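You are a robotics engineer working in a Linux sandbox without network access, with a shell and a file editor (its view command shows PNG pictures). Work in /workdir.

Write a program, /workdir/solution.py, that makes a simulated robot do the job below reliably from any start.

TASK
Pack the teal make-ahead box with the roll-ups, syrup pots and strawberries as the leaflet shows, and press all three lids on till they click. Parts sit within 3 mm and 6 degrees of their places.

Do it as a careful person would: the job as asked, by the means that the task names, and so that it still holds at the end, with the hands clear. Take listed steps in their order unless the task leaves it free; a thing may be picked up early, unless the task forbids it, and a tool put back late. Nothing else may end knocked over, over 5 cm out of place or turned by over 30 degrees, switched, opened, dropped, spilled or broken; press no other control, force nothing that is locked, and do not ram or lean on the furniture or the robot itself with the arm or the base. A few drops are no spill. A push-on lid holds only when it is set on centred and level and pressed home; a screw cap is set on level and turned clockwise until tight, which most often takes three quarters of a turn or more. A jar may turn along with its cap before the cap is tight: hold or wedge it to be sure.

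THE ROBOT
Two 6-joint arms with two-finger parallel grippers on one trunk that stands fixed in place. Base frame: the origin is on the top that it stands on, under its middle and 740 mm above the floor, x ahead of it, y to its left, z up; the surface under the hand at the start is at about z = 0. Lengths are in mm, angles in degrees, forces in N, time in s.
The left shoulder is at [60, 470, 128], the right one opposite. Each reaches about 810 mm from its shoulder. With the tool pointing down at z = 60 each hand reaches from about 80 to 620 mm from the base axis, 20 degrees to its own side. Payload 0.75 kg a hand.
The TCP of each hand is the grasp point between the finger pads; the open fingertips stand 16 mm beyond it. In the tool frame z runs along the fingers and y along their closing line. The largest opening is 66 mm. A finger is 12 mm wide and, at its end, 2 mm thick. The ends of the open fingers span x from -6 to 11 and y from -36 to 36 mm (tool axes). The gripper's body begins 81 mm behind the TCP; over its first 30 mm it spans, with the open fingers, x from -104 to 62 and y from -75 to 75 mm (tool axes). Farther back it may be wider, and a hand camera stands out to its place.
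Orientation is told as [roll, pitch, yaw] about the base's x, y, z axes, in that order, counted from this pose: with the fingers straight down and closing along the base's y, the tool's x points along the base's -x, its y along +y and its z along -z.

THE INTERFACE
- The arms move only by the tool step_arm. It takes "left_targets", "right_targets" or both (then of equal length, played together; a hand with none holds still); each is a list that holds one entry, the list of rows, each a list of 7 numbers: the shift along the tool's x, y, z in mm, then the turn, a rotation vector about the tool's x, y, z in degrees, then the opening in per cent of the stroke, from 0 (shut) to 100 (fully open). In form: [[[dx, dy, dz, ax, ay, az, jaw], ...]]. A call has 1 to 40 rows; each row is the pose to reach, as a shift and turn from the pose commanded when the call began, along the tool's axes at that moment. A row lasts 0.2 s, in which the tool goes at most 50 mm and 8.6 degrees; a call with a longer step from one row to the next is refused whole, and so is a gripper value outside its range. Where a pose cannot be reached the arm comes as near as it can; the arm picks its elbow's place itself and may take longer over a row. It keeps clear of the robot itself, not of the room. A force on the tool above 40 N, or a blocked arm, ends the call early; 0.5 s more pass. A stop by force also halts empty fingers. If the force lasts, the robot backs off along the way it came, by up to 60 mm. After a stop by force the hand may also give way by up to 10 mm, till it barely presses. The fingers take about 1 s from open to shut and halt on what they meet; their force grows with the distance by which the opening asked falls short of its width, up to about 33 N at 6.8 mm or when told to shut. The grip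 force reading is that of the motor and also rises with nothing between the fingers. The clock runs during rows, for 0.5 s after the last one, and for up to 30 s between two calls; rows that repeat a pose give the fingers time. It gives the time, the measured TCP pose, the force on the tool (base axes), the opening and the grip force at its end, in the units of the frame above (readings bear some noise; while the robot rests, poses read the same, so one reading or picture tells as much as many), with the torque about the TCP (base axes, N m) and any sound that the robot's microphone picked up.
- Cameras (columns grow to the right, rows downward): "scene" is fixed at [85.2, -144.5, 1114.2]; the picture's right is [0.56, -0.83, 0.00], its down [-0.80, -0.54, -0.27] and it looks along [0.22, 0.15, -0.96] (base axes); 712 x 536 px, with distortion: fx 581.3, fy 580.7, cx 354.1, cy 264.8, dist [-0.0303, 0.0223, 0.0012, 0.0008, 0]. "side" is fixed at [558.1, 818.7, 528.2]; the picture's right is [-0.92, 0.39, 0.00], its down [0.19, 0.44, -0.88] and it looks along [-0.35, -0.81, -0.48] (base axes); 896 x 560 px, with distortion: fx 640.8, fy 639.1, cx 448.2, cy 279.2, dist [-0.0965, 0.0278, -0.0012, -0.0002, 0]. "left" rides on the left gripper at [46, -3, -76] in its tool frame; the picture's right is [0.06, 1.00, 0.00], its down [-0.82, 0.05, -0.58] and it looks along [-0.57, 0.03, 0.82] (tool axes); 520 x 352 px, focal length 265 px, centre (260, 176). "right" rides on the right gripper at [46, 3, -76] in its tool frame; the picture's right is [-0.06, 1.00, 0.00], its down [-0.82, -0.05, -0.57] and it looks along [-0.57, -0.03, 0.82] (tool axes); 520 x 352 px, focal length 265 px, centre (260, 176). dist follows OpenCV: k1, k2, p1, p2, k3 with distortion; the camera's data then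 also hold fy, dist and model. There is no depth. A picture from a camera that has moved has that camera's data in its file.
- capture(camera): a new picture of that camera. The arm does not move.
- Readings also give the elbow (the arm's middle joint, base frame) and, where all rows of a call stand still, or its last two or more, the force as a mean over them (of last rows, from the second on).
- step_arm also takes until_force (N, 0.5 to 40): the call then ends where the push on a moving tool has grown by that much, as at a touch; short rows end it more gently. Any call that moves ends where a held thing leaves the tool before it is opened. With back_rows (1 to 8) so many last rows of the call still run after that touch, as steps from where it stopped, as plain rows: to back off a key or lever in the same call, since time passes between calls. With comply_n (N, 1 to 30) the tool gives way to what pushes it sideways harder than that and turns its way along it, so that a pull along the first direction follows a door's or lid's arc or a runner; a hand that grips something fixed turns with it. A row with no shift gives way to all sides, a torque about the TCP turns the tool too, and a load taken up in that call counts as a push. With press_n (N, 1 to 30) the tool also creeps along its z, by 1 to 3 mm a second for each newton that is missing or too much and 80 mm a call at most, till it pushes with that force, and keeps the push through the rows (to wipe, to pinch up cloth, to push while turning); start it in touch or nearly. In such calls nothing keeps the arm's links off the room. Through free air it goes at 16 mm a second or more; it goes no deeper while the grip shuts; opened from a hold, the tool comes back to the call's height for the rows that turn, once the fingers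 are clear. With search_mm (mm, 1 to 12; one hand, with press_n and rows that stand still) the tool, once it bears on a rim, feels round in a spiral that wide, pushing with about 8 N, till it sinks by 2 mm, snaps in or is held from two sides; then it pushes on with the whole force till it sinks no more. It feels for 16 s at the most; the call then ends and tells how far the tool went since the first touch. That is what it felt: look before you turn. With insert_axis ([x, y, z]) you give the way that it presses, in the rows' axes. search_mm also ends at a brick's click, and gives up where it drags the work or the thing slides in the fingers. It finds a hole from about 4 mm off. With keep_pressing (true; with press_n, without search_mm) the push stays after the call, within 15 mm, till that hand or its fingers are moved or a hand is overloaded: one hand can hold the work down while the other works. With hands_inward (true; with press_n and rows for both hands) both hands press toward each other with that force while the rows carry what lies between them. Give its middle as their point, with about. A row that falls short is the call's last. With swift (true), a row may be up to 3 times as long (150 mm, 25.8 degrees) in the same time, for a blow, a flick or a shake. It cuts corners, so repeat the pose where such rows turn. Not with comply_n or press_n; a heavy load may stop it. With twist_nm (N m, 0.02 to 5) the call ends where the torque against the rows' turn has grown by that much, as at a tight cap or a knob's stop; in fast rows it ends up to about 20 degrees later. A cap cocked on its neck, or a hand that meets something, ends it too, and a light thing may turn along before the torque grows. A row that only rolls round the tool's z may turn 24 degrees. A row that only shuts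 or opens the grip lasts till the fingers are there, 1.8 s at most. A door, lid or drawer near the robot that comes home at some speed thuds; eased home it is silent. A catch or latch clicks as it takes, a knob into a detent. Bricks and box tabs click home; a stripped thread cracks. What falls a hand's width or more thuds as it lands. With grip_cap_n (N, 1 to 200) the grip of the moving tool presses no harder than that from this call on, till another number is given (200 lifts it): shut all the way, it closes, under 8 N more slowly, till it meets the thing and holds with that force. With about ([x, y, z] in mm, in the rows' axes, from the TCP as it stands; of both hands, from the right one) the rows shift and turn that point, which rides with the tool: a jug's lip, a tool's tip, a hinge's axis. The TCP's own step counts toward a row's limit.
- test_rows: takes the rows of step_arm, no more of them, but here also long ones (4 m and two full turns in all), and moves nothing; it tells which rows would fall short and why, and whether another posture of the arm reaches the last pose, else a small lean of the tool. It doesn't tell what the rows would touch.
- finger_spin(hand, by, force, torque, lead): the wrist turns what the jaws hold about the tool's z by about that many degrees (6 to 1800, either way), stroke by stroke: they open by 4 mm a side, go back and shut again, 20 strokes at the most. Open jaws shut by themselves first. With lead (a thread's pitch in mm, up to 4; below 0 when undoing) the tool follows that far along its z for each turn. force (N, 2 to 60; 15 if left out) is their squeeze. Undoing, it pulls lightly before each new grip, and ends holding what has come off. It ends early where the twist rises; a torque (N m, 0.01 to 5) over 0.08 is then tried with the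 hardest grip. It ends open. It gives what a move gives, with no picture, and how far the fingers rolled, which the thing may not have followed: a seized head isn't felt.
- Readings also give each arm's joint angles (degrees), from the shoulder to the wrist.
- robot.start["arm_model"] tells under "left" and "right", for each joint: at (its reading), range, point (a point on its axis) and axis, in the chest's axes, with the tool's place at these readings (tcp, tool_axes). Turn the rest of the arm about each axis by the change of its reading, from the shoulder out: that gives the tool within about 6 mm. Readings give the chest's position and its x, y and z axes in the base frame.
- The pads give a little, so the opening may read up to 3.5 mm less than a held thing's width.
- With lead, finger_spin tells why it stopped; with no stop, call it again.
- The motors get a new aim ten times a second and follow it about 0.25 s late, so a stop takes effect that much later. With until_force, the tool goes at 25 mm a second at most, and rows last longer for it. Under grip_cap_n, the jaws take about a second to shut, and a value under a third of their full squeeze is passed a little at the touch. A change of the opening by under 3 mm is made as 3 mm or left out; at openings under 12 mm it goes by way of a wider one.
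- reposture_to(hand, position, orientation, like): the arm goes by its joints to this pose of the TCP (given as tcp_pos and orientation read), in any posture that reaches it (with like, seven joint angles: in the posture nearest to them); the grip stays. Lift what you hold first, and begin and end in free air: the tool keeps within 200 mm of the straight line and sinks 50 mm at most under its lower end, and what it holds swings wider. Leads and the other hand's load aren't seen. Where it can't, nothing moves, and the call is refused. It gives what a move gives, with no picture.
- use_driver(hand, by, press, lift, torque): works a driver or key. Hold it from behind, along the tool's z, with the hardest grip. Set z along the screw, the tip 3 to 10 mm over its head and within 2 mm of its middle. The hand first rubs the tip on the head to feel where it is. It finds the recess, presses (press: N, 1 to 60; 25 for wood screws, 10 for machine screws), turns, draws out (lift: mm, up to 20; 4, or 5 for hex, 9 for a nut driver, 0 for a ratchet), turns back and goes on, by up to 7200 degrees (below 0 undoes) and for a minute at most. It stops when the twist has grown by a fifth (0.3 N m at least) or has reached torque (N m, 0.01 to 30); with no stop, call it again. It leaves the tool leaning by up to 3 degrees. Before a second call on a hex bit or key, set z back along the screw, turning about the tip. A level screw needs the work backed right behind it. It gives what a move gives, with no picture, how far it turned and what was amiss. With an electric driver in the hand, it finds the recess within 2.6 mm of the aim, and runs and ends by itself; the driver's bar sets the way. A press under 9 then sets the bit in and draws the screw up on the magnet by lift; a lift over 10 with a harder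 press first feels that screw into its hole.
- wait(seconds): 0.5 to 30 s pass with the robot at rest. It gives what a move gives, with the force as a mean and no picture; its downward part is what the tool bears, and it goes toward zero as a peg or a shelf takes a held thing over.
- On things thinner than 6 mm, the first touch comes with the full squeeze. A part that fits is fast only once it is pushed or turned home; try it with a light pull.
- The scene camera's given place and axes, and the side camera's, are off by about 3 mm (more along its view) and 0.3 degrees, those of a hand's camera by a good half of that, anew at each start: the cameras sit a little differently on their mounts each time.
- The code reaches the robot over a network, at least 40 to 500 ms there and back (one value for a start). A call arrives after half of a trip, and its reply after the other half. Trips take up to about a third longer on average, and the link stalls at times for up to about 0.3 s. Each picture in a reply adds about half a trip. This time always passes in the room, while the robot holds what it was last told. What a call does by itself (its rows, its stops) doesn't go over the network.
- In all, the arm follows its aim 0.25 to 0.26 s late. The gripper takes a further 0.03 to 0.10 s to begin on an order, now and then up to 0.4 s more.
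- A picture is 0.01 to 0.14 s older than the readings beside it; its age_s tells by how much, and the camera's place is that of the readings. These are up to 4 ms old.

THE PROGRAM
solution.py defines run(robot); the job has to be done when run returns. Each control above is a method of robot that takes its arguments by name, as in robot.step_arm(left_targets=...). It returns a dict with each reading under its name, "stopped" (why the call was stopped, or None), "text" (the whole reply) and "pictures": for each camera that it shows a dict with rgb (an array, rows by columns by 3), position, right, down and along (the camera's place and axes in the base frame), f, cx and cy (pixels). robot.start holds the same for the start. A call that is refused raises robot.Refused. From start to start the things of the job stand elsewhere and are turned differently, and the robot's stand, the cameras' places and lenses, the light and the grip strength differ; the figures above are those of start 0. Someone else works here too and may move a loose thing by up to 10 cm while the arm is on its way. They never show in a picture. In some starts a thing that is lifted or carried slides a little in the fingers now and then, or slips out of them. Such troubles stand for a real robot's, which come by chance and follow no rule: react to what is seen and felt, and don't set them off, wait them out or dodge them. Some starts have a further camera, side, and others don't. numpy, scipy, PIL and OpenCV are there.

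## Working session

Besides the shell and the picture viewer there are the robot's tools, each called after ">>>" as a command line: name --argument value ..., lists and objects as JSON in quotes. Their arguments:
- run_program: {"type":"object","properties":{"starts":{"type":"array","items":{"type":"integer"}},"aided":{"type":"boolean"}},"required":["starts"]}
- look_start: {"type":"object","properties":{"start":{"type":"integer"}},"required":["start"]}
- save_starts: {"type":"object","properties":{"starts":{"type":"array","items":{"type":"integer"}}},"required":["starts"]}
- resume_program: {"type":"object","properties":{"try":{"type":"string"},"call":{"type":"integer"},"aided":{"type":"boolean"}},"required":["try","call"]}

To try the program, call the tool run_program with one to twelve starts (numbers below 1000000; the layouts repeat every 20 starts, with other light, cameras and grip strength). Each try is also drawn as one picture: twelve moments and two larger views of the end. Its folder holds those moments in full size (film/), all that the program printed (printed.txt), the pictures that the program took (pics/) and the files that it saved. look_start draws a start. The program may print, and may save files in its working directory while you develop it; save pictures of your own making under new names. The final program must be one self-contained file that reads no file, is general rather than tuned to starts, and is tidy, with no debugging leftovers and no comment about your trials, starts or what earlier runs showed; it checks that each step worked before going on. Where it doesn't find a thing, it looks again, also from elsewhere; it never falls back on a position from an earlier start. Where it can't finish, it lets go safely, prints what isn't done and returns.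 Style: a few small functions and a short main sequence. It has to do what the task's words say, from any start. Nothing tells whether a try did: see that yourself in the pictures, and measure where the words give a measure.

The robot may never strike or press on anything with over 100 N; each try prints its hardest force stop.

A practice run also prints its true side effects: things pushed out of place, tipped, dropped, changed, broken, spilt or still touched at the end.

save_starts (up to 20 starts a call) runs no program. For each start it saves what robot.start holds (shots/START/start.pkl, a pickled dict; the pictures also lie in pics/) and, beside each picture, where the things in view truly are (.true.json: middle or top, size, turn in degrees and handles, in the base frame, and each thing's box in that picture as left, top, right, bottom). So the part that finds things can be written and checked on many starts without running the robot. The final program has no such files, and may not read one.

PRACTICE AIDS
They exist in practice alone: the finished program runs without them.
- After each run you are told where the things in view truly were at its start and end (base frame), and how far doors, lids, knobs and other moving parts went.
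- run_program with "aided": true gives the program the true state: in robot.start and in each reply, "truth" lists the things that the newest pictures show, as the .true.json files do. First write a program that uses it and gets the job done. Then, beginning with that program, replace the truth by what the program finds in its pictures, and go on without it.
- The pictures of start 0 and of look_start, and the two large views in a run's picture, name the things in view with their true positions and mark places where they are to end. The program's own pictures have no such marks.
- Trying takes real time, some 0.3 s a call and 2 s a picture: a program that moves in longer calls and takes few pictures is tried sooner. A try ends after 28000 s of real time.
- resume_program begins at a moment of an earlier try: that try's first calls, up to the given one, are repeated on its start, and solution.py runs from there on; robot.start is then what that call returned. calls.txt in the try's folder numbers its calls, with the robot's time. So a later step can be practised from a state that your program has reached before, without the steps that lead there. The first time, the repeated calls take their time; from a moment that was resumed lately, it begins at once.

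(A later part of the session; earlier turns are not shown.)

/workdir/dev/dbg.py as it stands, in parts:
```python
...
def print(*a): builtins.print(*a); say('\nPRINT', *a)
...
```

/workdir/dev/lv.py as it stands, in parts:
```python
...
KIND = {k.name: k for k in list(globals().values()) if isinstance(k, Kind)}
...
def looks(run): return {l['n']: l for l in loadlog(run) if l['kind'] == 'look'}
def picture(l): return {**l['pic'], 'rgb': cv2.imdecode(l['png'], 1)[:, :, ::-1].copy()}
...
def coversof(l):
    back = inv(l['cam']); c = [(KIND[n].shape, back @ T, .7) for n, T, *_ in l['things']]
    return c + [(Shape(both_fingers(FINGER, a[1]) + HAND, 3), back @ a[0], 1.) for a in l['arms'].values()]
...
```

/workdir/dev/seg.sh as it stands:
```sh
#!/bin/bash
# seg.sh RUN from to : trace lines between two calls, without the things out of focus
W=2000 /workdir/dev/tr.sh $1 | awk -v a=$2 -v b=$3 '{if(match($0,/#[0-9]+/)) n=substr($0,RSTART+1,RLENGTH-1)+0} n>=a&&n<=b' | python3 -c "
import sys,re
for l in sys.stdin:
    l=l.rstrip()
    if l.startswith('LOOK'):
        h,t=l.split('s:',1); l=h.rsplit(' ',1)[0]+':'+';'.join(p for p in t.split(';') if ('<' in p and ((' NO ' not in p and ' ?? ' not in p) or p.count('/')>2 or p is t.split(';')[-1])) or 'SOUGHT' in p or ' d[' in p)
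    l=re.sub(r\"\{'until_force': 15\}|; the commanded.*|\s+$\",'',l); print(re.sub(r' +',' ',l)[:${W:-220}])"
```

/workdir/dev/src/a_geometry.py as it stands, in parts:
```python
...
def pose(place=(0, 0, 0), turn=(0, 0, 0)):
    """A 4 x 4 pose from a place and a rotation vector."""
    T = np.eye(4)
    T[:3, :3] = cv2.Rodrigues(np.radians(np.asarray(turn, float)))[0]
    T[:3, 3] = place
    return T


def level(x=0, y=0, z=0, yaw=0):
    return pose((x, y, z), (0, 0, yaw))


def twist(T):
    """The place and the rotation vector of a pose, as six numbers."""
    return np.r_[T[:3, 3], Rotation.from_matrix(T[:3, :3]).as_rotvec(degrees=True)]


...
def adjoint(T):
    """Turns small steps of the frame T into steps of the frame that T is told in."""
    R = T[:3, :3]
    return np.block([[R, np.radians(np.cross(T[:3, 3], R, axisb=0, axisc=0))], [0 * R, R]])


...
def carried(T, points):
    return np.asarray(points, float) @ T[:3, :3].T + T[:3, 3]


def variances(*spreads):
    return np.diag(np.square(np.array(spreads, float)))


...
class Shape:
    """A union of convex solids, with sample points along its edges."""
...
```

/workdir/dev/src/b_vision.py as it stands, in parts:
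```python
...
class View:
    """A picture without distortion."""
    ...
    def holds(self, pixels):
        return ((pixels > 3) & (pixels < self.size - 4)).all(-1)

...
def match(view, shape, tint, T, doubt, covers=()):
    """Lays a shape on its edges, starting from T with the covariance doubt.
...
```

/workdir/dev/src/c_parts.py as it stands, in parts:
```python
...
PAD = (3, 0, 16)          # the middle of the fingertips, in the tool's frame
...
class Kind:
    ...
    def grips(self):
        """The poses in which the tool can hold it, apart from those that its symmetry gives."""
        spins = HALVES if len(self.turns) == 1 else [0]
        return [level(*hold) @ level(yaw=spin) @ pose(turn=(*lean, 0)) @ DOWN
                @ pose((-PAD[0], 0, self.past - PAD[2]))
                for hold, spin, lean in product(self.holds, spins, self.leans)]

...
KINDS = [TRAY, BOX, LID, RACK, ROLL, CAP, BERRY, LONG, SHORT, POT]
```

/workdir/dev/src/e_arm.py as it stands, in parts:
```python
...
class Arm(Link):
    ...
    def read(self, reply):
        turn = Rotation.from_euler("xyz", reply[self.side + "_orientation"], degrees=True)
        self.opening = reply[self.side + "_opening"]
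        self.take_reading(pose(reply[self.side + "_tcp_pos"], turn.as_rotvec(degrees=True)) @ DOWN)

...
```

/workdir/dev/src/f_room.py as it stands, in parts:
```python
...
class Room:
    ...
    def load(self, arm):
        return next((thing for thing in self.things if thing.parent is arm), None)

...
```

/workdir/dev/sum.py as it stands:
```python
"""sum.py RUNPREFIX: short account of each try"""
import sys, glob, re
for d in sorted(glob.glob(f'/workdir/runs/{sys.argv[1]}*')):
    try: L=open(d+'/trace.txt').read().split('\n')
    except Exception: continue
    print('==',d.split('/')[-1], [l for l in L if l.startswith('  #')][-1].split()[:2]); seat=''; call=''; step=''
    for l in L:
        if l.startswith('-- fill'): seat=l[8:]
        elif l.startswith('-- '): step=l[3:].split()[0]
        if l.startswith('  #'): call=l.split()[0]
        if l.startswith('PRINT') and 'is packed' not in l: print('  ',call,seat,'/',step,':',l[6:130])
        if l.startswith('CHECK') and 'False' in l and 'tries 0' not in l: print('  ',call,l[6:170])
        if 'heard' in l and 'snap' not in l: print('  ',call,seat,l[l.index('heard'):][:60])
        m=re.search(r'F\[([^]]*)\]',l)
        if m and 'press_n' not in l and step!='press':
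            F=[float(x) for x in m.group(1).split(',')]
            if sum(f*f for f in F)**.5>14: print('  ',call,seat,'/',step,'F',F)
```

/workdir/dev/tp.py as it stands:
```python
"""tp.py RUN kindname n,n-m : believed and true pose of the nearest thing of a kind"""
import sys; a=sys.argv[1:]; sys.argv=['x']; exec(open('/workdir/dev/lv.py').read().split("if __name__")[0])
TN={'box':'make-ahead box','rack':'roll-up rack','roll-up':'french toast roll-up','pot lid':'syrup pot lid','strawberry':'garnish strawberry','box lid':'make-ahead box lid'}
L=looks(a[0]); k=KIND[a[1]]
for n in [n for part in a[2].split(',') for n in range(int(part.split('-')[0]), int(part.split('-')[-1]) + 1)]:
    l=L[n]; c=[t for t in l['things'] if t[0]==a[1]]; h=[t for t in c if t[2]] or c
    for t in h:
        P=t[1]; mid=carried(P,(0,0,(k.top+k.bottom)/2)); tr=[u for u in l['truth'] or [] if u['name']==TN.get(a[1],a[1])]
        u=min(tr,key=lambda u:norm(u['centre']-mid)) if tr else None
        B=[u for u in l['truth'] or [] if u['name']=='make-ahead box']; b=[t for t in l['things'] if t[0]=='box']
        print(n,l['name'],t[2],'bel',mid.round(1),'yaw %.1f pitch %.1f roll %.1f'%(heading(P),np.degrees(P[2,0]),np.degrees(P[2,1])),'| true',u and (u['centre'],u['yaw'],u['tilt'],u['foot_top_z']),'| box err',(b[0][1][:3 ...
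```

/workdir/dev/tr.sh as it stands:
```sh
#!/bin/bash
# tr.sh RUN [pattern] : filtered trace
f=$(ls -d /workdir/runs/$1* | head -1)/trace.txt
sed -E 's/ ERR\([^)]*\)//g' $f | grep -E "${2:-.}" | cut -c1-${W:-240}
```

```bash
cd /workdir && W=170 dev/seg.sh 023_start11 664 699; python3 dev/tp.py 023_start11 'box lid' 262-275
```

```text
LOOK 266 #664 left: box <0.99/0.82/2 0.98/0.84/2>; strawberry <0.81/0.81/4 0.80/0.80/3>
LOOK 267 #665 right: box <0.84/0.74/1 0.84/0.75/0>
CHECK strawberry True offset [1.24 1.15 1.11] tries 1 rel [ 1. 0.7 1.1 -0.1 -0.1 1.1] TRUE in box (36.8 -45.4 4.3 | 92.0 tilt 0.0) 0
-- fill box lid
-- approach box lid right
 #666 t=908 l (257.1 199.2 207.4 | 70.3 tilt 32.2) o65.9 F[1.4, -1.0, -0.4] g0.2 miss [-4.1 1.1 -3.6]
 #667 t=911 r (415.8 -349.6 134.4 | -90.7 tilt 0.3) o66.1 F[-1.7, -0.2, -0.2] g0.0 miss [-0.5 -0.7 2.7]
LOOK 268 #668 right: box lid <0.90/0.90/3 0.92/0.92/0>
 #669 t=912 r (415.2 -312.0 83.7 | -90.3 tilt 0.0) o66.1 F[0.1, -0.4, 0.8] g0.0 miss [-1.2 2.1 -0.3]
LOOK 269 #670 right: box lid <0.96/0.96/4 0.97/0.97/1>
CHECK box lid False offset [394.24 -45.33 0.45] tries 0 rel [ 318.5 232.3 -45.3 0. 0. -179.6]
-- take box lid right
 #671 t=916 r (415.3 -311.5 82.4 | -90.5 tilt 0.1) o33.1 F[1.1, 1.4, 0.9] g0.1
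 #672 t=918 r (416.6 -313.5 49.8 | -90.4 tilt 0.2) o33.1 F[0.1, 0.5, 0.6] g0.0 miss [ 0.2 0.7 -1.9]
LOOK 270 #673 right: box lid <0.99/0.99/3 0.99/0.99/1>
 #674 t=919 r (416.4 -314.1 34.6 | -90.3 tilt 0.1) o33.1 F[0.4, 0.1, 0.6] g0.0 miss [-0.1 0.1 -1.9]
 #675 t=921 r (415.7 -314.6 33.3 | -90.3 tilt 0.1) o15.5 F[0.3, 0.2, 4.1] g30.9 {'grip_cap_n': 200}
 #676 t=923 r (416.6 -314.7 55.2 | -90.3 tilt 0.3) o15.5 F[0.9, 0.3, -3.1] g30.8 miss [ 0.9 -0.2 -3.1]
LOOK 271 #677 right: box lid <0.99/0.99/1 0.99/0.99/0>
-- carry box lid right
 #678 t=924 r (416.7 -316.0 95.1 | -90.4 tilt 0.3) o15.5 F[0.7, 0.9, -3.3] g31.2 miss [ 0.2 -0.5 -3.7]
 #679 t=931 r (201.6 -1.0 95.0 | -91.0 tilt 1.0) o15.5 F[0.1, -10.3, 2.1] g30.5 miss [13.3 -7.6 -3.2]
LOOK 272 #680 right: box lid <0.48/0.48/3 0.99/0.99/6> d[ 0.5 -0. -7.2 0.1 2.3 0.1]
LOOK 273 #681 left: box <0.90/0.90/4 0.94/0.93/0>
 #682 t=933 r (190.3 5.0 99.4 | -92.0 tilt 1.5) o15.5 F[3.8, 1.4, -1.5] g31.0 miss [ 1.9 0.1 -5.8]
 #683 t=934 r (190.0 5.6 98.1 | -91.8 tilt 2.4) o15.5 F[3.8, 0.5, -1.5] g30.9 miss [1.5 0.8 0.8]
LOOK 274 #684 right: box lid <0.78/0.78/1 0.95/0.95/1> d[-0.4 -0.1 -1.3 -0. 3. -0.2]
LOOK 275 #685 left: box <0.18/0.18/1 0.90/0.90/2> d[-6.1 -0.5 -0. -0. 0. -1.4]
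-- insert box lid right
 #686 t=935 r (187.6 10.2 96.7 | -92.0 tilt 4.8) o15.5 F[2.9, -0.4, 0.2] g30.8 miss [-0.4 0.3 0.4]
 #687 t=937 r (187.5 11.1 95.4 | -92.0 tilt 5.2) o15.5 F[0.6, -8.4, 14.4] g30.7 miss [-0.5 1.3 6.5]
LOOK 276 #688 right: box lid <0.86/0.86/4 0.94/0.94/0> d[-0.4 0. 0. -0. 1.5 0. ]
LOOK 277 #689 left: box <0.35/0.35/1 0.78/0.78/2> d[-6.2 -0.6 0. -0. 0. -0.1]
 #690 t=940 r (186.8 15.4 95.5 | -92.1 tilt 6.5) o15.5 F[0.5, -11.9, 16.3] g31.2 miss [-0.8 -0.3 6.6]
LOOK 278 #691 right: box lid <0.77/0.77/1 0.93/0.93/0> d[-1. 0. -0.2 0.1 3.7 -0. ]
LOOK 279 #692 left: box NO <0.26/0.26/0 0.34/0.34/0>
PRINT Setback: the box is not where it was
-- recover
 #693 t=942 r (186.8 15.7 95.7 | -92.1 tilt 6.6) o15.5 F[1.6, -11.0, 15.0] g30.6
 #694 t=944 r (172.4 11.0 139.7 | -91.4 tilt 4.8) o15.5 F[0.1, 1.2, -3.7] g31.6
 #695 t=947 l (208.9 138.4 219.5 | 97.7 tilt 7.9) o64.3 F[5.7, 30.3, 3.6] g0.1 ['left hand out of reach, approached as far as the arm can: row 11 (row 11: the arm would m
 #696 t=947 l (208.8 138.3 219.6 | 97.7 tilt 7.9) o64.3 F[5.1, 31.1, 3.9] g0.1 ['left hand out of reach, approached as far as the arm can: row 1 (row 1: the arm would mee
PRINT Setback: the left hand falls short
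-- recover
 #697 t=948 r (171.8 6.2 141.8 | -85.8 tilt 3.8) o15.5 F[-3.7, -24.3, -5.3] g30.6
 #698 t=949 l (208.8 138.0 219.8 | 97.6 tilt 7.9) o64.3 F[5.0, 30.5, 3.3] g0.0 ['left hand out of reach, approached as far as the arm can: row 1 (row 1: the arm would mee
 #699 t=950 l (208.7 137.9 219.9 | 97.6 tilt 7.9) o64.3 F[4.4, 30.7, 2.6] g0.1 ['left hand out of reach, approached as far as the arm can: row 1 (row 1: the arm would mee
PRINT Setback: the left hand falls short
-- recover
262 right None bel [ 416.7 -316.9   17.2] yaw 89.5 pitch -0.0 roll -0.0 | true ([415.0, -315.0, 18.0], -90.0, 0, [4.0, 31.0]) | box err [ 1.2 -1.9 -0.3]
263 left None bel [ 416.7 -316.9   17.2] yaw 89.5 pitch -0.0 roll -0.0 | true ([415.0, -315.0, 18.0], -90.0, 0, [4.0, 31.0]) | box err [ 1.2 -1.6 -0.3]
264 right None bel [ 416.7 -316.9   17.2] yaw 89.5 pitch -0.0 roll -0.0 | true ([415.0, -315.0, 18.0], -90.0, 0, [4.0, 31.0]) | box err [ 1.1 -1.8 -0.3]
265 left None bel [ 416.6 -316.9   17.2] yaw 89.5 pitch -0.0 roll -0.0 | true ([415.0, -315.0, 18.0], -90.0, 0, [4.0, 31.0]) | box err [ 1.1 -2.1 -0.3]
266 left None bel [ 416.6 -316.9   17.2] yaw 89.5 pitch -0.0 roll -0.0 | true ([415.0, -315.0, 18.0], -90.0, 0, [4.0, 31.0]) | box err [ 1.1 -1.9 -0.3]
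267 right None bel [ 416.6 -316.9   17.2] yaw 89.5 pitch -0.0 roll -0.0 | true ([415.0, -315.0, 18.0], -90.0, 0, [4.0, 31.0]) | box err [ 1.1 -1.9 -0.3]
268 right None bel [ 416.4 -317.1   17.2] yaw 89.6 pitch -0.0 roll -0.0 | true ([415.0, -315.0, 18.0], -90.0, 0, [4.0, 31.0]) | box err [ 1.2 -1.8 -0.3]
269 right None bel [ 416.4 -317.2   17.2] yaw 89.7 pitch -0.0 roll -0.0 | true ([415.0, -315.0, 18.0], -90.0, 0, [4.0, 31.0]) | box err [ 1.3 -1.7 -0.3]
270 right None bel [ 416.5 -317.2   17. ] yaw 89.8 pitch -0.0 roll -0.0 | true ([415.0, -315.0, 18.0], -90.0, 0, [4.0, 31.0]) | box err [ 1.3 -1.7 -0.3]
271 right right bel [ 416.5 -317.8   38.4] yaw 89.9 pitch -0.2 roll 0.2 | true ([415.0, -315.0, 39.0], -90.0, 0, [25.0, 53.0]) | box err [ 1.3 -1.7 -0.3]
272 right right bel [201.6  -3.1  70.9] yaw 89.2 pitch -3.2 roll -0.6 | true ([200.0, -2.0, 70.0], -91.0, 1, [53.0, 86.0]) | box err [ 1.3 -1.7 -0.3]
273 left right bel [201.6  -3.2  71.2] yaw 89.2 pitch -3.0 roll -0.6 | true ([200.0, -2.0, 70.0], -91.0, 1, [53.0, 86.0]) | box err [ 1.5 -1.6 -0.3]
274 right right bel [190.1   5.   73.1] yaw 88.2 pitch -2.9 roll -0.4 | true ([189.0, 6.0, 72.0], -92.0, 2, [54.0, 90.0]) | box err [ 6.5 -8.6 -0.3]
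275 left right bel [190.    4.8  73.5] yaw 88.2 pitch -2.6 roll -0.4 | true ([189.0, 6.0, 72.0], -92.0, 2, [54.0, 90.0]) | box err [ 6.1 -2.3 -0.3]
```

```bash
cd /workdir && cat > dev/slides.py <<'E'
"""slides.py RUNPREFIX: true pose of held things in the believed tool, per hold"""
import sys; a=sys.argv[1:]; sys.argv=['x']; exec(open('/workdir/dev/lv.py').read().split("if __name__")[0])
TN={'box':'make-ahead box','rack':'roll-up rack','roll-up':'french toast roll-up','pot lid':'syrup pot lid','strawberry':'garnish strawberry','box lid':'make-ahead box lid'}
for pat in a:
  for f in sorted(glob.glob(f'/workdir/runs/{pat}*/log.pkl')):
    run=f.split('/')[-2]; cur=None; holds=[]
    for n,l in looks(run).items():
        h=[t for t in l['things'] if t[2]]
        if not h: cur=None; continue
        name,P,side,_=h[0]; k=KIND[name]; tr=[u for u in l['truth'] or [] if u['name']==TN.get(name,name)]
        if cur is None: cur=dict(name=name,n=n,z=[],b=[],nom=k.holds[0][2]-k.past+16-(k.top+k.bottom)/2); holds.append(cur)
        if not tr or l['name']!=side: continue
        A=l['arms'][side][0]; mid=carried(P,(0,0,(k.top+k.bottom)/2)); u=min(tr,key=lambda u:norm(u['centre']-mid))
        cur['z'].append(carried(inv(A),u['centre'])[2]-cur['nom']); cur['b'].append(carried(inv(A),mid)[2]-cur['nom'])
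    print(run,len(holds),'holds')
    for h in holds:
        if h['z'] and (max(np.abs(h['z'][:4]))>3.5 or max(np.abs(h['b'][:4]))>3.5): print('   ',h['name'],h['n'],'true',np.round(h['z'][:6],1),'believed',np.round(h['b'][:6],1))
E
python3 dev/slides.py 018 019 020 023; python3 dev/sum.py 023_start17 023_start2 | cut -c1-150
```

```text
018_start40 16 holds
    roll-up 81 true [-3.8 -3.3 -3.5 -3.2] believed [-1.8 -1.9  0.1 -0.8]
    roll-up 105 true [-0.  -1.4 -1.3 -0.9] believed [-4.5 -4.7 -5.2 -5.1]
019_start11 7 holds
    roll-up 69 true [ 9.6 10.1  9.8  9.4  9.   7.8] believed [2.4 2.8 2.7 2.7 2.7 2.7]
    roll-up 85 true [9.1 9.9 9.9 8.6 4.4 0.8] believed [-2.5 -1.2 -1.2 -1.2 -1.2 -1.2]
019_start13 14 holds
    box 12 true [0.7 5.2 4.8 4.4] believed [-1.   5.2  5.1  5.1]
    roll-up 95 true [-0.9  0.  -0.2  0. ] believed [-4.3 -1.3 -1.1 -1. ]
019_start17 11 holds
    short divider 47 true [-31.8 -32.2 -32.4 -32.3] believed [-0.7 -0.7 -0.7 -0.7]
    roll-up 107 true [-3.6 -3.3 -2.3 -2.7] believed [-4.6 -4.8 -4.9 -5. ]
019_start2 18 holds
    roll-up 77 true [-4.  -3.  -3.  -3.5 -4. ] believed [-2.  -2.  -1.9 -3.8 -3.3]
    roll-up 89 true [4.5 5.  5.9 5. ] believed [4.2 5.6 5.7 4.8]
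    roll-up 99 true [2.3 3.3 2.9 3. ] believed [0.6 0.7 4.  4. ]
    syrup pot 147 true [-0.9  4.7  3.6  4.6] believed [-1.   3.6  3.6  3.6]
020_start11 9 holds
    box 26 true [4.8 6.  5.5 4.6] believed [2.6 3.2 3.6 3.7]
    rack 64 true [2.5 7.  6.6 6.6] believed [0.2 6.4 6.3 6.2]
020_start13 13 holds
    box 13 true [2.9 5.2 4.7 4.6] believed [0.6 5.6 5.5 5.5]
    roll-up 85 true [-3.7 -3.3 -2.9 -3. ] believed [-4.2 -4.4 -2.3 -2.9]
    roll-up 117 true [ 5.1  3.1  2.6 -1.3 -3. ] believed [ 2.9 -2.  -2.2 -6.1 -7.3]
020_start17 13 holds
    roll-up 90 true [1.6 1.6 1.5 2.2] believed [-1.2  1.5  5.2  5.2]
    roll-up 132 true [-9.1 -8.  -8.8 -8.9] believed [-1.4 -1.4 -4.5 -4.9]
    roll-up 143 true [-5.6 -6.  -5.7 -6. ] believed [2.7 2.7 2.7 2.7]
020_start2 18 holds
    box 16 true [2.2 9.4 9.5 9.9] believed [-1.5  9.9 10.  10.1]
    roll-up 67 true [1.1 3.9 3.5 3.4] believed [-1.2  2.8  2.8  2.8]
    strawberry 190 true [3.3 4.4 3.7 3.4] believed [0.6 0.3 0.2 0.2]
    strawberry 205 true [7.3 6.8 6.9 7.2] believed [4.2 2.9 3.1 3.2]
    strawberry 216 true [6.9 6.8 7.2 6.6] believed [4.3 3.9 3.8 3.9]
023_start11 16 holds
    box 13 true [-0.5 -1.2  5.7  1.2  1.7  1.9] believed [-3.1 -3.  -4.3 -4.3 -4.3 -4.3]
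    long divider 61 true [4.3 4.7 4.  4.9 4.  3.8] believed [-1.7 -1.6 -1.5 -1.4 -1.4 -1.4]
    roll-up 127 true [2.9 3.5 3.1 2.2] believed [1.5 1.7 1.9 1.9]
    roll-up 153 true [-1.  -2.4 -2.3 -2. ] believed [-5.5 -5.9 -6.1 -6.1]
    syrup pot 179 true [-0.1  4.   2.8  2.7  1.8  0.3] believed [-0.9 -0.7  2.9  2.4  1.6  0.7]
    box lid 271 true [-3.5  5.2  6.6  6.   6.3] believed [-2.8  4.4  5.5  5.4  5.6]
023_start13 7 holds
    box 13 true [1.5 2.  7.6 6.2 5.7] believed [-0.3  0.1  1.1  1.2  5.1]
    roll-up 92 true [-0.5 -1.5 -1.7 -6.  -9.4 -9.9] believed [ -2.4  -7.4  -7.7 -11.  -14.8 -14.3]
023_start17 16 holds
    box 26 true [ 3.   9.   9.7 10.1] believed [0.6 7.6 7.1 7.8]
    long divider 38 true [ 7.7 10.   8.4  5.2  3.4  0.4] believed [-0.6 -0.6 -0.5 -0.4 -1.5 -3. ]
    roll-up 121 true [-0.6  1.3  1.3 -0.4 -1.7 -2. ] believed [-1.8 -2.6 -2.9 -3.7 -4.9 -5. ]
023_start2 15 holds
    box 13 true [2.4 3.6 2.9 3.3] believed [-0.5 -0.5  2.   2.4]
    roll-up 77 true [-2.3 -1.9 -1.6 -1.6 -2.5] believed [-2.  -2.  -1.8 -3.9 -4.5]
== 023_start17 ['#613', 't=982']
   #53 box / approach : Setback: the box is not where it was
   #62 box False offset [83.51 -0.29  2.34] tries 1 rel [15.8 82.  -0.8 -0.1 -0.2  2.3]
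   #83 box / insert F [-2.3, 4.1, 14.1]
   #107 long divider / carry F [2.9, -0.2, 15.5]
   #110 long divider / insert F [3.0, -2.7, 17.5]
   #111 long divider / insert F [1.8, -5.2, 21.9]
   #114 long divider / insert F [2.1, -0.7, 20.1]
   #117 long divider / insert F [1.1, -2.5, 18.8]
   #120 long divider / insert F [2.5, 1.1, 19.8]
   #123 long divider / insert F [2.0, 0.1, 17.1]
   #123 long divider / insert : Setback: the long divider does not go in
   #126 long divider / recover F [1.1, -1.8, 16.8]
```

```bash
cd /workdir && cat > dev/slide2.py <<'E'
import sys; a=sys.argv[1:]; sys.argv=['x']; exec(open('/workdir/dev/lv.py').read().split("if __name__")[0])
TN={'box':'make-ahead box','rack':'roll-up rack','roll-up':'french toast roll-up','pot lid':'syrup pot lid','strawberry':'garnish strawberry','box lid':'make-ahead box lid'}
import os
if not os.path.exists('/workdir/w/holds.pkl') or 'new' in a:
  cases=[]
  for f in sorted(glob.glob('/workdir/runs/01[89]*/log.pkl')+glob.glob('/workdir/runs/02[034]*/log.pkl')):
    run=f.split('/')[-2]; cur=None; prev=None
    for n,l in looks(run).items():
        h=[(i,t) for i,t in enumerate(l['things']) if t[2]]
        if not h: cur=None; continue
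        i,(name,P,side,_)=h[0]; k=KIND[name]; tr=[u for u in l['truth'] or [] if u['name']==TN.get(name,name)]
        A=l['arms'][side][0]
        if cur is None:
            rel=inv(A)@P; G=[inv(level(yaw=t)@g) for g in k.grips() for t in k.turns]
            nom=min(G,key=lambda g:norm(twist(inv(g)@rel))); cur=dict(cnt=0,nom=nom)
        cur['cnt']+=1
        if cur['cnt'] not in (2,3) or not tr: continue
        mid=(0,0,(k.top+k.bottom)/2); u=min(tr,key=lambda u:norm(u['centre']-carried(P,mid)))
        d=carried(inv(A),u['centre'])-carried(cur['nom'],mid)
        if norm(d)<16: cases.append(dict(run=run,n=n,name=name,own=l['name']==side,i=i,nom=cur['nom'],d=d,l={x:y for x,y in l.items() if x!='truth'},side=side))
  pickle.dump(cases,open('/workdir/w/holds.pkl','wb'))
cases=pickle.load(open('/workdir/w/holds.pkl','rb'))
def shape_of(k,c):
    if not k.soft: return k.shape
    flat=c['l']['arms'][c['side']][1]/25.6; turn=inv(c['nom'])[:3,:3]
    return Shape([s@turn*(1,flat,flat**-.5)@turn.T for s in k.solids])
if __name__=='__main__':
  for k in KINDS[1:]:
    for own in (True,False):
        R=[]
        for c in cases:
            if c['name']!=k.name or c['own']!=own: continue
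            l=c['l']; A=l['arms'][c['side']][0]; cov=coversof(l); cov=cov[:c['i']]+cov[c['i']+1:]; v=View(picture(l)); T=inv(l['cam'])@A@c['nom']
            pinch=adjoint(inv(c['nom'])@pose(PAD)@level(z=-k.past)); base=pinch@variances(1,.3,1.2,.5,1,.5)@pinch.T+(0 if own else variances(1,1,1,.2,.2,.2))
            sh=shape_of(k,c); p=match(v,sh,k.tint,T,base,cov); f=match(v,sh,k.tint,T,base+pinch@variances(1,.3,6,.5,1.5,.5)@pinch.T,cov)
            if not f or not p: continue
            mid=(0,0,(k.top+k.bottom)/2); e=carried(inv(A)@l['cam']@f.pose,mid)-carried(c['nom'],mid)
            R.append((c['d'][2],e[2],e[0]-c['d'][0],p.score,f.score,f.share,f.length,c['run'][:3]+c['run'][9:],c['n']))
        if not R: continue
        X=np.array([r[:7] for r in R]); err=X[:,1]-X[:,0]
        print(k.name,'own' if own else 'watch',len(R),'z err med %.1f, |.| 50/90/max'%np.median(err),np.percentile(abs(err),[50,90,100]),'x',np.percentile(abs(X[:,2]),[50,90]),'share',np.percentile(X[:,5],[10,50]),'len',np.median(X[:,6]).round())
        print('      ',' '.join('%s:%d[%.0f>%.0f %.2f>%.2f]'%(r[7],r[8],*r[:2],r[3],r[4]) for r in R if abs(r[0])>4 or abs(r[1]-r[0])>3))
E
time python3 dev/slide2.py
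```

```text
box own 15 z err med -2.0, |.| 50/90/max [2.73 3.65 6.9 ] x [4.62 8.13] share [0.78 0.9 ] len 235.0
       01840:14[2>-1 0.89>0.90] 01913:14[5>6 0.68>0.76] 02011:28[6>2 0.92>0.90] 02013:15[5>7 0.71>0.74] 0202:18[9>3 0.87>0.88] 02311:14[-1>2 0.89>0.90] 02317:27[9>6 0.61>0.66] 0232:14[4>0 0.95>0.95]
box watch 15 z err med -0.5, |.| 50/90/max [1.04 3.56 4.31] x [3.03 5.86] share [0.8  0.84] len 736.0
       01911:13[2>-2 0.72>0.74] 01913:13[5>6 0.79>0.79] 02011:14[2>-2 0.73>0.75] 02011:27[6>3 0.77>0.77] 02013:14[6>7 0.80>0.79] 0202:17[9>9 0.48>0.80] 02311:15[-0>-4 0.71>0.71] 02317:28[9>7 0.79>0.79]
box lid own 6 z err med 0.2, |.| 50/90/max [0.22 0.72 1.17] x [1.1  1.68] share [0.97 0.97] len 243.0
       02311:272[5>5 0.82>0.99]
box lid watch 6 z err med -0.2, |.| 50/90/max [0.33 0.67 0.8 ] x [0.95 1.9 ] share [0.76 0.81] len 66.0
       02311:273[5>5 0.43>0.77]
rack own 14 z err med -0.3, |.| 50/90/max [0.46 1.09 1.26] x [1.05 2.32] share [0.58 0.8 ] len 458.0
       02011:66[7>7 0.22>0.83]
rack watch 14 z err med -0.5, |.| 50/90/max [0.53 1.03 1.19] x [1.14 3.51] share [0.8  0.85] len 766.0
       02011:65[7>6 0.69>0.69]
roll-up own 54 z err med -1.4, |.| 50/90/max [1.51 2.95 8.9 ] x [2.1  4.88] share [0.7  0.86] len 305.0
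       01840:71[1>-4 0.89>0.91] 01911:71[10>2 0.79>0.80] 01911:87[10>1 0.72>0.76] 0192:91[5>4 0.89>0.90] 02017:134[-8>-2 0.22>0.24] 02017:145[-6>-12 0.23>0.53]
roll-up watch 54 z err med 0.2, |.| 50/90/max [0.86 2.1  5.91] x [1.68 4.14] share [0.44 0.64] len 115.0
       01911:70[10>7 0.31>0.45] 01911:86[9>4 0.34>0.43] 0192:90[5>7 0.59>0.72] 02017:133[-7>-4 0.42>0.46] 02017:144[-6>-6 0.36>0.47]
pot lid own 18 z err med -0.4, |.| 50/90/max [0.5  1.57 1.75] x [1.41 3.61] share [0.93 0.98] len 366.0
       
pot lid watch 18 z err med 1.0, |.| 50/90/max [1.03 1.77 2.02] x [1.38 3.44] share [0.94 0.99] len 83.0
       
strawberry own 18 z err med -0.2, |.| 50/90/max [0.54 3.1  4.13] x [1.68 2.83] share [0.85 0.92] len 195.0
       0192:199[3>7 0.15>0.74] 0202:192[4>1 0.92>0.93] 0202:207[7>5 0.90>0.88] 0202:218[7>5 0.88>0.89] 0202:236[1>5 0.81>0.94]
strawberry watch 18 z err med 0.1, |.| 50/90/max [0.58 4.58 5.62] x [2.37 3.2 ] share [0.57 0.7 ] len 78.0
       0202:191[5>-0 0.55>0.58] 0202:206[6>1 0.59>0.60] 0202:217[6>2 0.66>0.71]
long divider own 13 z err med 0.0, |.| 50/90/max [1.71 3.14 9.6 ] x [4.63 7.93] share [0.74 0.87] len 466.0
       01913:25[1>-3 0.81>0.78] 02311:62[5>4 0.91>0.96] 02317:39[10>0 0.63>0.64]
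long divider watch 13 z err med -0.8, |.| 50/90/max [0.85 1.86 2.05] x [3.65 9.09] share [0.71 0.91] len 403.0
       02311:63[5>4 0.75>0.75] 02317:40[10>9 0.26>0.58]
short divider own 13 z err med 0.5, |.| 50/90/max [0.66 1.19 1.35] x [1.36 2.41] share [0.29 0.63] len 129.0
       
short divider watch 13 z err med -0.3, |.| 50/90/max [0.31 0.96 1.01] x [0.82 2.78] share [0.79 0.88] len 143.0
       
syrup pot own 20 z err med -0.7, |.| 50/90/max [0.78 1.24 1.84] x [1.22 3.17] share [0.65 0.87] len 447.0
       0192:149[5>4 0.88>0.88]
syrup pot watch 20 z err med -0.3, |.| 50/90/max [0.47 0.97 1.16] x [1.53 2.53] share [0.48 0.67] len 147.0
       0192:148[4>3 0.82>0.81]
real	0m44.388s
user	0m57.568s
sys	0m0.553s
```

```bash
cd /workdir && cat > dev/slide3.py <<'E'
import sys; a=sys.argv[1:]; sys.argv=['x']; exec(open('/workdir/dev/lv.py').read().split("if __name__")[0])
TN={'box':'make-ahead box','rack':'roll-up rack','roll-up':'french toast roll-up','pot lid':'syrup pot lid','strawberry':'garnish strawberry','box lid':'make-ahead box lid'}
S={}
for pat in a:
  for f in sorted(glob.glob(f'/workdir/runs/{pat}*/log.pkl')):
    run=f.split('/')[-2]; cur=None
    for n,l in looks(run).items():
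        h=[(i,t) for i,t in enumerate(l['things']) if t[2]]
        if not h: cur=None; continue
        i,(name,P,side,_)=h[0]; k=KIND[name]; tr=[u for u in l['truth'] or [] if u['name']==TN.get(name,name)]; A=l['arms'][side][0]
        if cur is None: cur=dict(cnt=0,first=inv(A)@P)
        cur['cnt']+=1
        B=[u for u in l['truth'] or [] if u['name']=='make-ahead box']; b=[t for t in l['things'] if t[0]=='box']
        if cur['cnt']!=5 or not tr or not B or name=='box': continue
        e=b[0][1][:3,3]+(0,0,28)-B[0]['centre']; mid=(0,0,(k.top+k.bottom)/2); u=min(tr,key=lambda u:norm(u['centre']-carried(P,mid)))
        G=[inv(level(yaw=t)@g) for g in k.grips() for t in k.turns]; nom=min(G,key=lambda g:norm(twist(inv(g)@cur['first'])))
        d=carried(inv(A),u['centre']+e)-carried(nom,mid); bel=carried(inv(A)@P,mid)-carried(nom,mid); f1=carried(cur['first'],mid)-carried(nom,mid)
        S.setdefault(name,[]).append((*d,*(bel-d)))
        if d[2]>3.3 or abs(d[0])>2.5 or abs(bel-d).max()>2.5: print(run,n,name,'true',d.round(1),'tilt',u['tilt'],'believed',bel.round(1),'first',f1.round(1))
for k,v in S.items(): v=np.array(v); v=v[abs(v).max(1)<14]; print(k,len(v),'true med',np.median(v[:,:3],0),'belief err mean',v[:,3:].mean(0),'std',v[:,3:].std(0))
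E
python3 dev/slide3.py 018 019 020 023
```

```text
018_start40 121 syrup pot true [-3.9  0.8 -0.7] tilt 0 believed [-0.4 -0.1 -1.8] first [-0.6 -0.1 -1.7]
019_start11 73 roll-up true [-9.6  0.3  9.6] tilt 11 believed [-1.4  0.   2.7] first [-0.2 -0.   2.4]
019_start11 89 roll-up true [-7.3 -0.1  9.7] tilt 13 believed [ 0.5 -0.1 -1.2] first [-0.4  0.  -2.5]
019_start13 27 long divider true [ 2.7 -0.6  1. ] tilt 0 believed [ 2.1 -0.   0.3] first [2.1 0.1 0.5]
019_start13 75 roll-up true [-2.8 -1.1 -0.3] tilt 1 believed [-3.4  0.2  1.2] first [-1.8 -0.  -0.9]
019_start17 27 long divider true [ 8.6 -2.2  2.5] tilt 1 believed [6.2 0.2 1.8] first [ 0.7  0.  -1.8]
019_start17 51 short divider true [  4.8   1.3 -31.9] tilt 7 believed [-0.6  0.  -0.7] first [-0.6 -0.  -0.7]
019_start17 63 rack true [ 2.6 -0.6  0.5] tilt 0 believed [ 1.7 -0.1  0.1] first [ 1.8 -0.  -0.1]
019_start17 111 roll-up true [-0.5 -0.8 -2.1] tilt 6 believed [ 0.7 -0.  -4.9] first [ 0.5 -0.  -4.6]
019_start2 93 roll-up true [-2.4  0.1  7.8] tilt 7 believed [-1.5 -0.   5.7] first [ 0.1 -0.1  4.2]
019_start2 103 roll-up true [ 6.8 -0.1  4.8] tilt 13 believed [5.1 0.  4. ] first [ 1.  -0.1  0.6]
019_start2 151 syrup pot true [0.8 0.5 3.9] tilt 1 believed [-0.2 -0.2  3.6] first [-0.2 -0.1 -1. ]
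019_start2 201 strawberry true [ 6.3 -0.3  3.3] tilt 0 believed [6.4 0.2 3.4] first [6.4 0.1 3.4]
020_start11 68 rack true [ 1.  -0.3  6.8] tilt 1 believed [0.7 0.2 6.3] first [0.8 0.1 0.2]
020_start11 94 roll-up true [-3.6 -0.3  1.4] tilt 3 believed [-3.9  0.3  2.4] first [-1.8  0.1  0.6]
020_start11 118 roll-up true [-4.  -1.1 -0.3] tilt 10 believed [-1.9  0.3 -2.5] first [-1.9  0.  -2.6]
020_start13 89 roll-up true [ 5.  -0.8 -2.8] tilt 38 believed [ 5.6  0.7 -2.3] first [ 6.8  0.2 -4.2]
020_start13 108 roll-up true [-2.6 -1.  -0.9] tilt 168 believed [-1.  -0.  -1.6] first [-0.4 -0.1 -2.2]
020_start13 121 roll-up true [-0.2 -0.2  3.1] tilt 7 believed [ 5.4 -0.2 -2.2] first [ 0.2 -0.   2.9]
020_start13 134 roll-up true [ 8.6 -0.2  1.4] tilt 13 believed [ 9.8 -0.3 -1.3] first [ 2.4 -0.1  0.7]
020_start17 29 long divider true [ 9.  -0.6  1.7] tilt 1 believed [8.2 0.1 1.5] first [ 0.8 -0.  -0.8]
020_start17 55 rack true [ 2.5 -0.5  0.3] tilt 0 believed [ 1.8 -0.   0.3] first [ 1.9 -0.   0.2]
020_start17 94 roll-up true [-1.2 -1.1  1.9] tilt 42 believed [-1.   0.1  5.2] first [-2.4  0.  -1.2]
020_start17 136 roll-up true [ 4.3 -0.6 -9. ] tilt 61 believed [-1.6  0.2 -4.5] first [-2.3  0.  -1.4]
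020_start17 147 roll-up true [ 5.1 -0.4 -5.8] tilt 53 believed [ 0.6 -0.   2.7] first [ 0.6 -0.   2.7]
020_start2 194 strawberry true [-1.  -2.9  3.9] tilt 140 believed [-0.4 -0.7  0.2] first [-0.7 -0.5  0.6]
020_start2 209 strawberry true [ 1.9 -2.2  7.1] tilt 140 believed [ 2.5 -0.6  3.1] first [ 1.8 -0.3  4.2]
020_start2 220 strawberry true [ 2.  -3.4  7.4] tilt 140 believed [ 1.5 -0.5  3.8] first [ 1.2 -0.3  4.3]
023_start11 65 long divider true [-1.1  0.1  4.9] tilt 0 believed [-0.1 -0.  -1.5] first [-0.1 -0.1 -1.7]
023_start11 118 roll-up true [-2.6 -0.7  1.2] tilt 9 believed [-1.8 -0.   2.3] first [-0.4 -0.2 -1.3]
023_start11 131 roll-up true [ 0.2 -1.2  3.5] tilt 7 believed [1.2 0.1 1.9] first [1.7 0.1 1.5]
023_start11 144 roll-up true [-3.1 -1.6  1. ] tilt 4 believed [-2.6  0.1  0.3] first [-2.3  0.1  0. ]
023_start11 157 roll-up true [-3.  -0.8 -1.9] tilt 11 believed [ 0.3  0.1 -6.1] first [-0.1  0.1 -5.5]
023_start11 183 syrup pot true [1.  0.1 3.4] tilt 0 believed [0.  0.  2.8] first [ 0.1 -0.  -0.9]
023_start11 275 box lid true [-0.7 -5.1  7.1] tilt 2 believed [-1.7 -0.   5.3] first [-0.7 -0.  -2.8]
023_start13 96 roll-up true [-1.6 -0.3 -1.3] tilt 10 believed [ 6.6 -0.3 -7.7] first [-0.8 -0.1 -2.4]
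023_start17 42 long divider true [10.3  1.5  8.6] tilt 5 believed [ 2.6  0.  -0.5] first [ 2.7 -0.1 -0.6]
023_start17 125 roll-up true [-1.3 -0.6  1.5] tilt 10 believed [ 2.8 -0.2 -2.9] first [-2.6  0.  -1.8]
023_start2 55 rack true [ 2.3 -0.2  3.5] tilt 1 believed [ 1.1 -0.1  2.2] first [ 0.8 -0.1 -2.9]
long divider 13 true med [ 1.25 -0.5   0.17] belief err mean [-1.    0.37 -1.49] std [2.09 0.93 2.74]
short divider 13 true med [-0.29 -0.48 -0.17] belief err mean [ 0.54  0.43 -0.21] std [0.41 0.28 0.65]
rack 14 true med [ 0.58 -0.4   0.23] belief err mean [-0.42  0.45 -0.68] std [0.51 0.49 0.42]
roll-up 54 true med [-0.46 -0.39 -0.02] belief err mean [ 0.73  0.48 -1.04] std [2.42 0.64 2.69]
syrup pot 20 true med [-0.16  0.29  0.31] belief err mean [-0.18 -0.28 -1.07] std [0.98 0.54 0.45]
pot lid 18 true med [-0.26 -0.2   0.26] belief err mean [ 0.53  0.19 -0.49] std [0.56 0.52 0.64]
strawberry 18 true med [ 0.2  -0.31 -0.15] belief err mean [ 0.16  0.33 -0.91] std [0.46 0.96 1.37]
box lid 6 true med [-0.6  -0.39 -0.43] belief err mean [ 0.17  1.16 -0.27] std [0.96 1.8  0.7 ]
```

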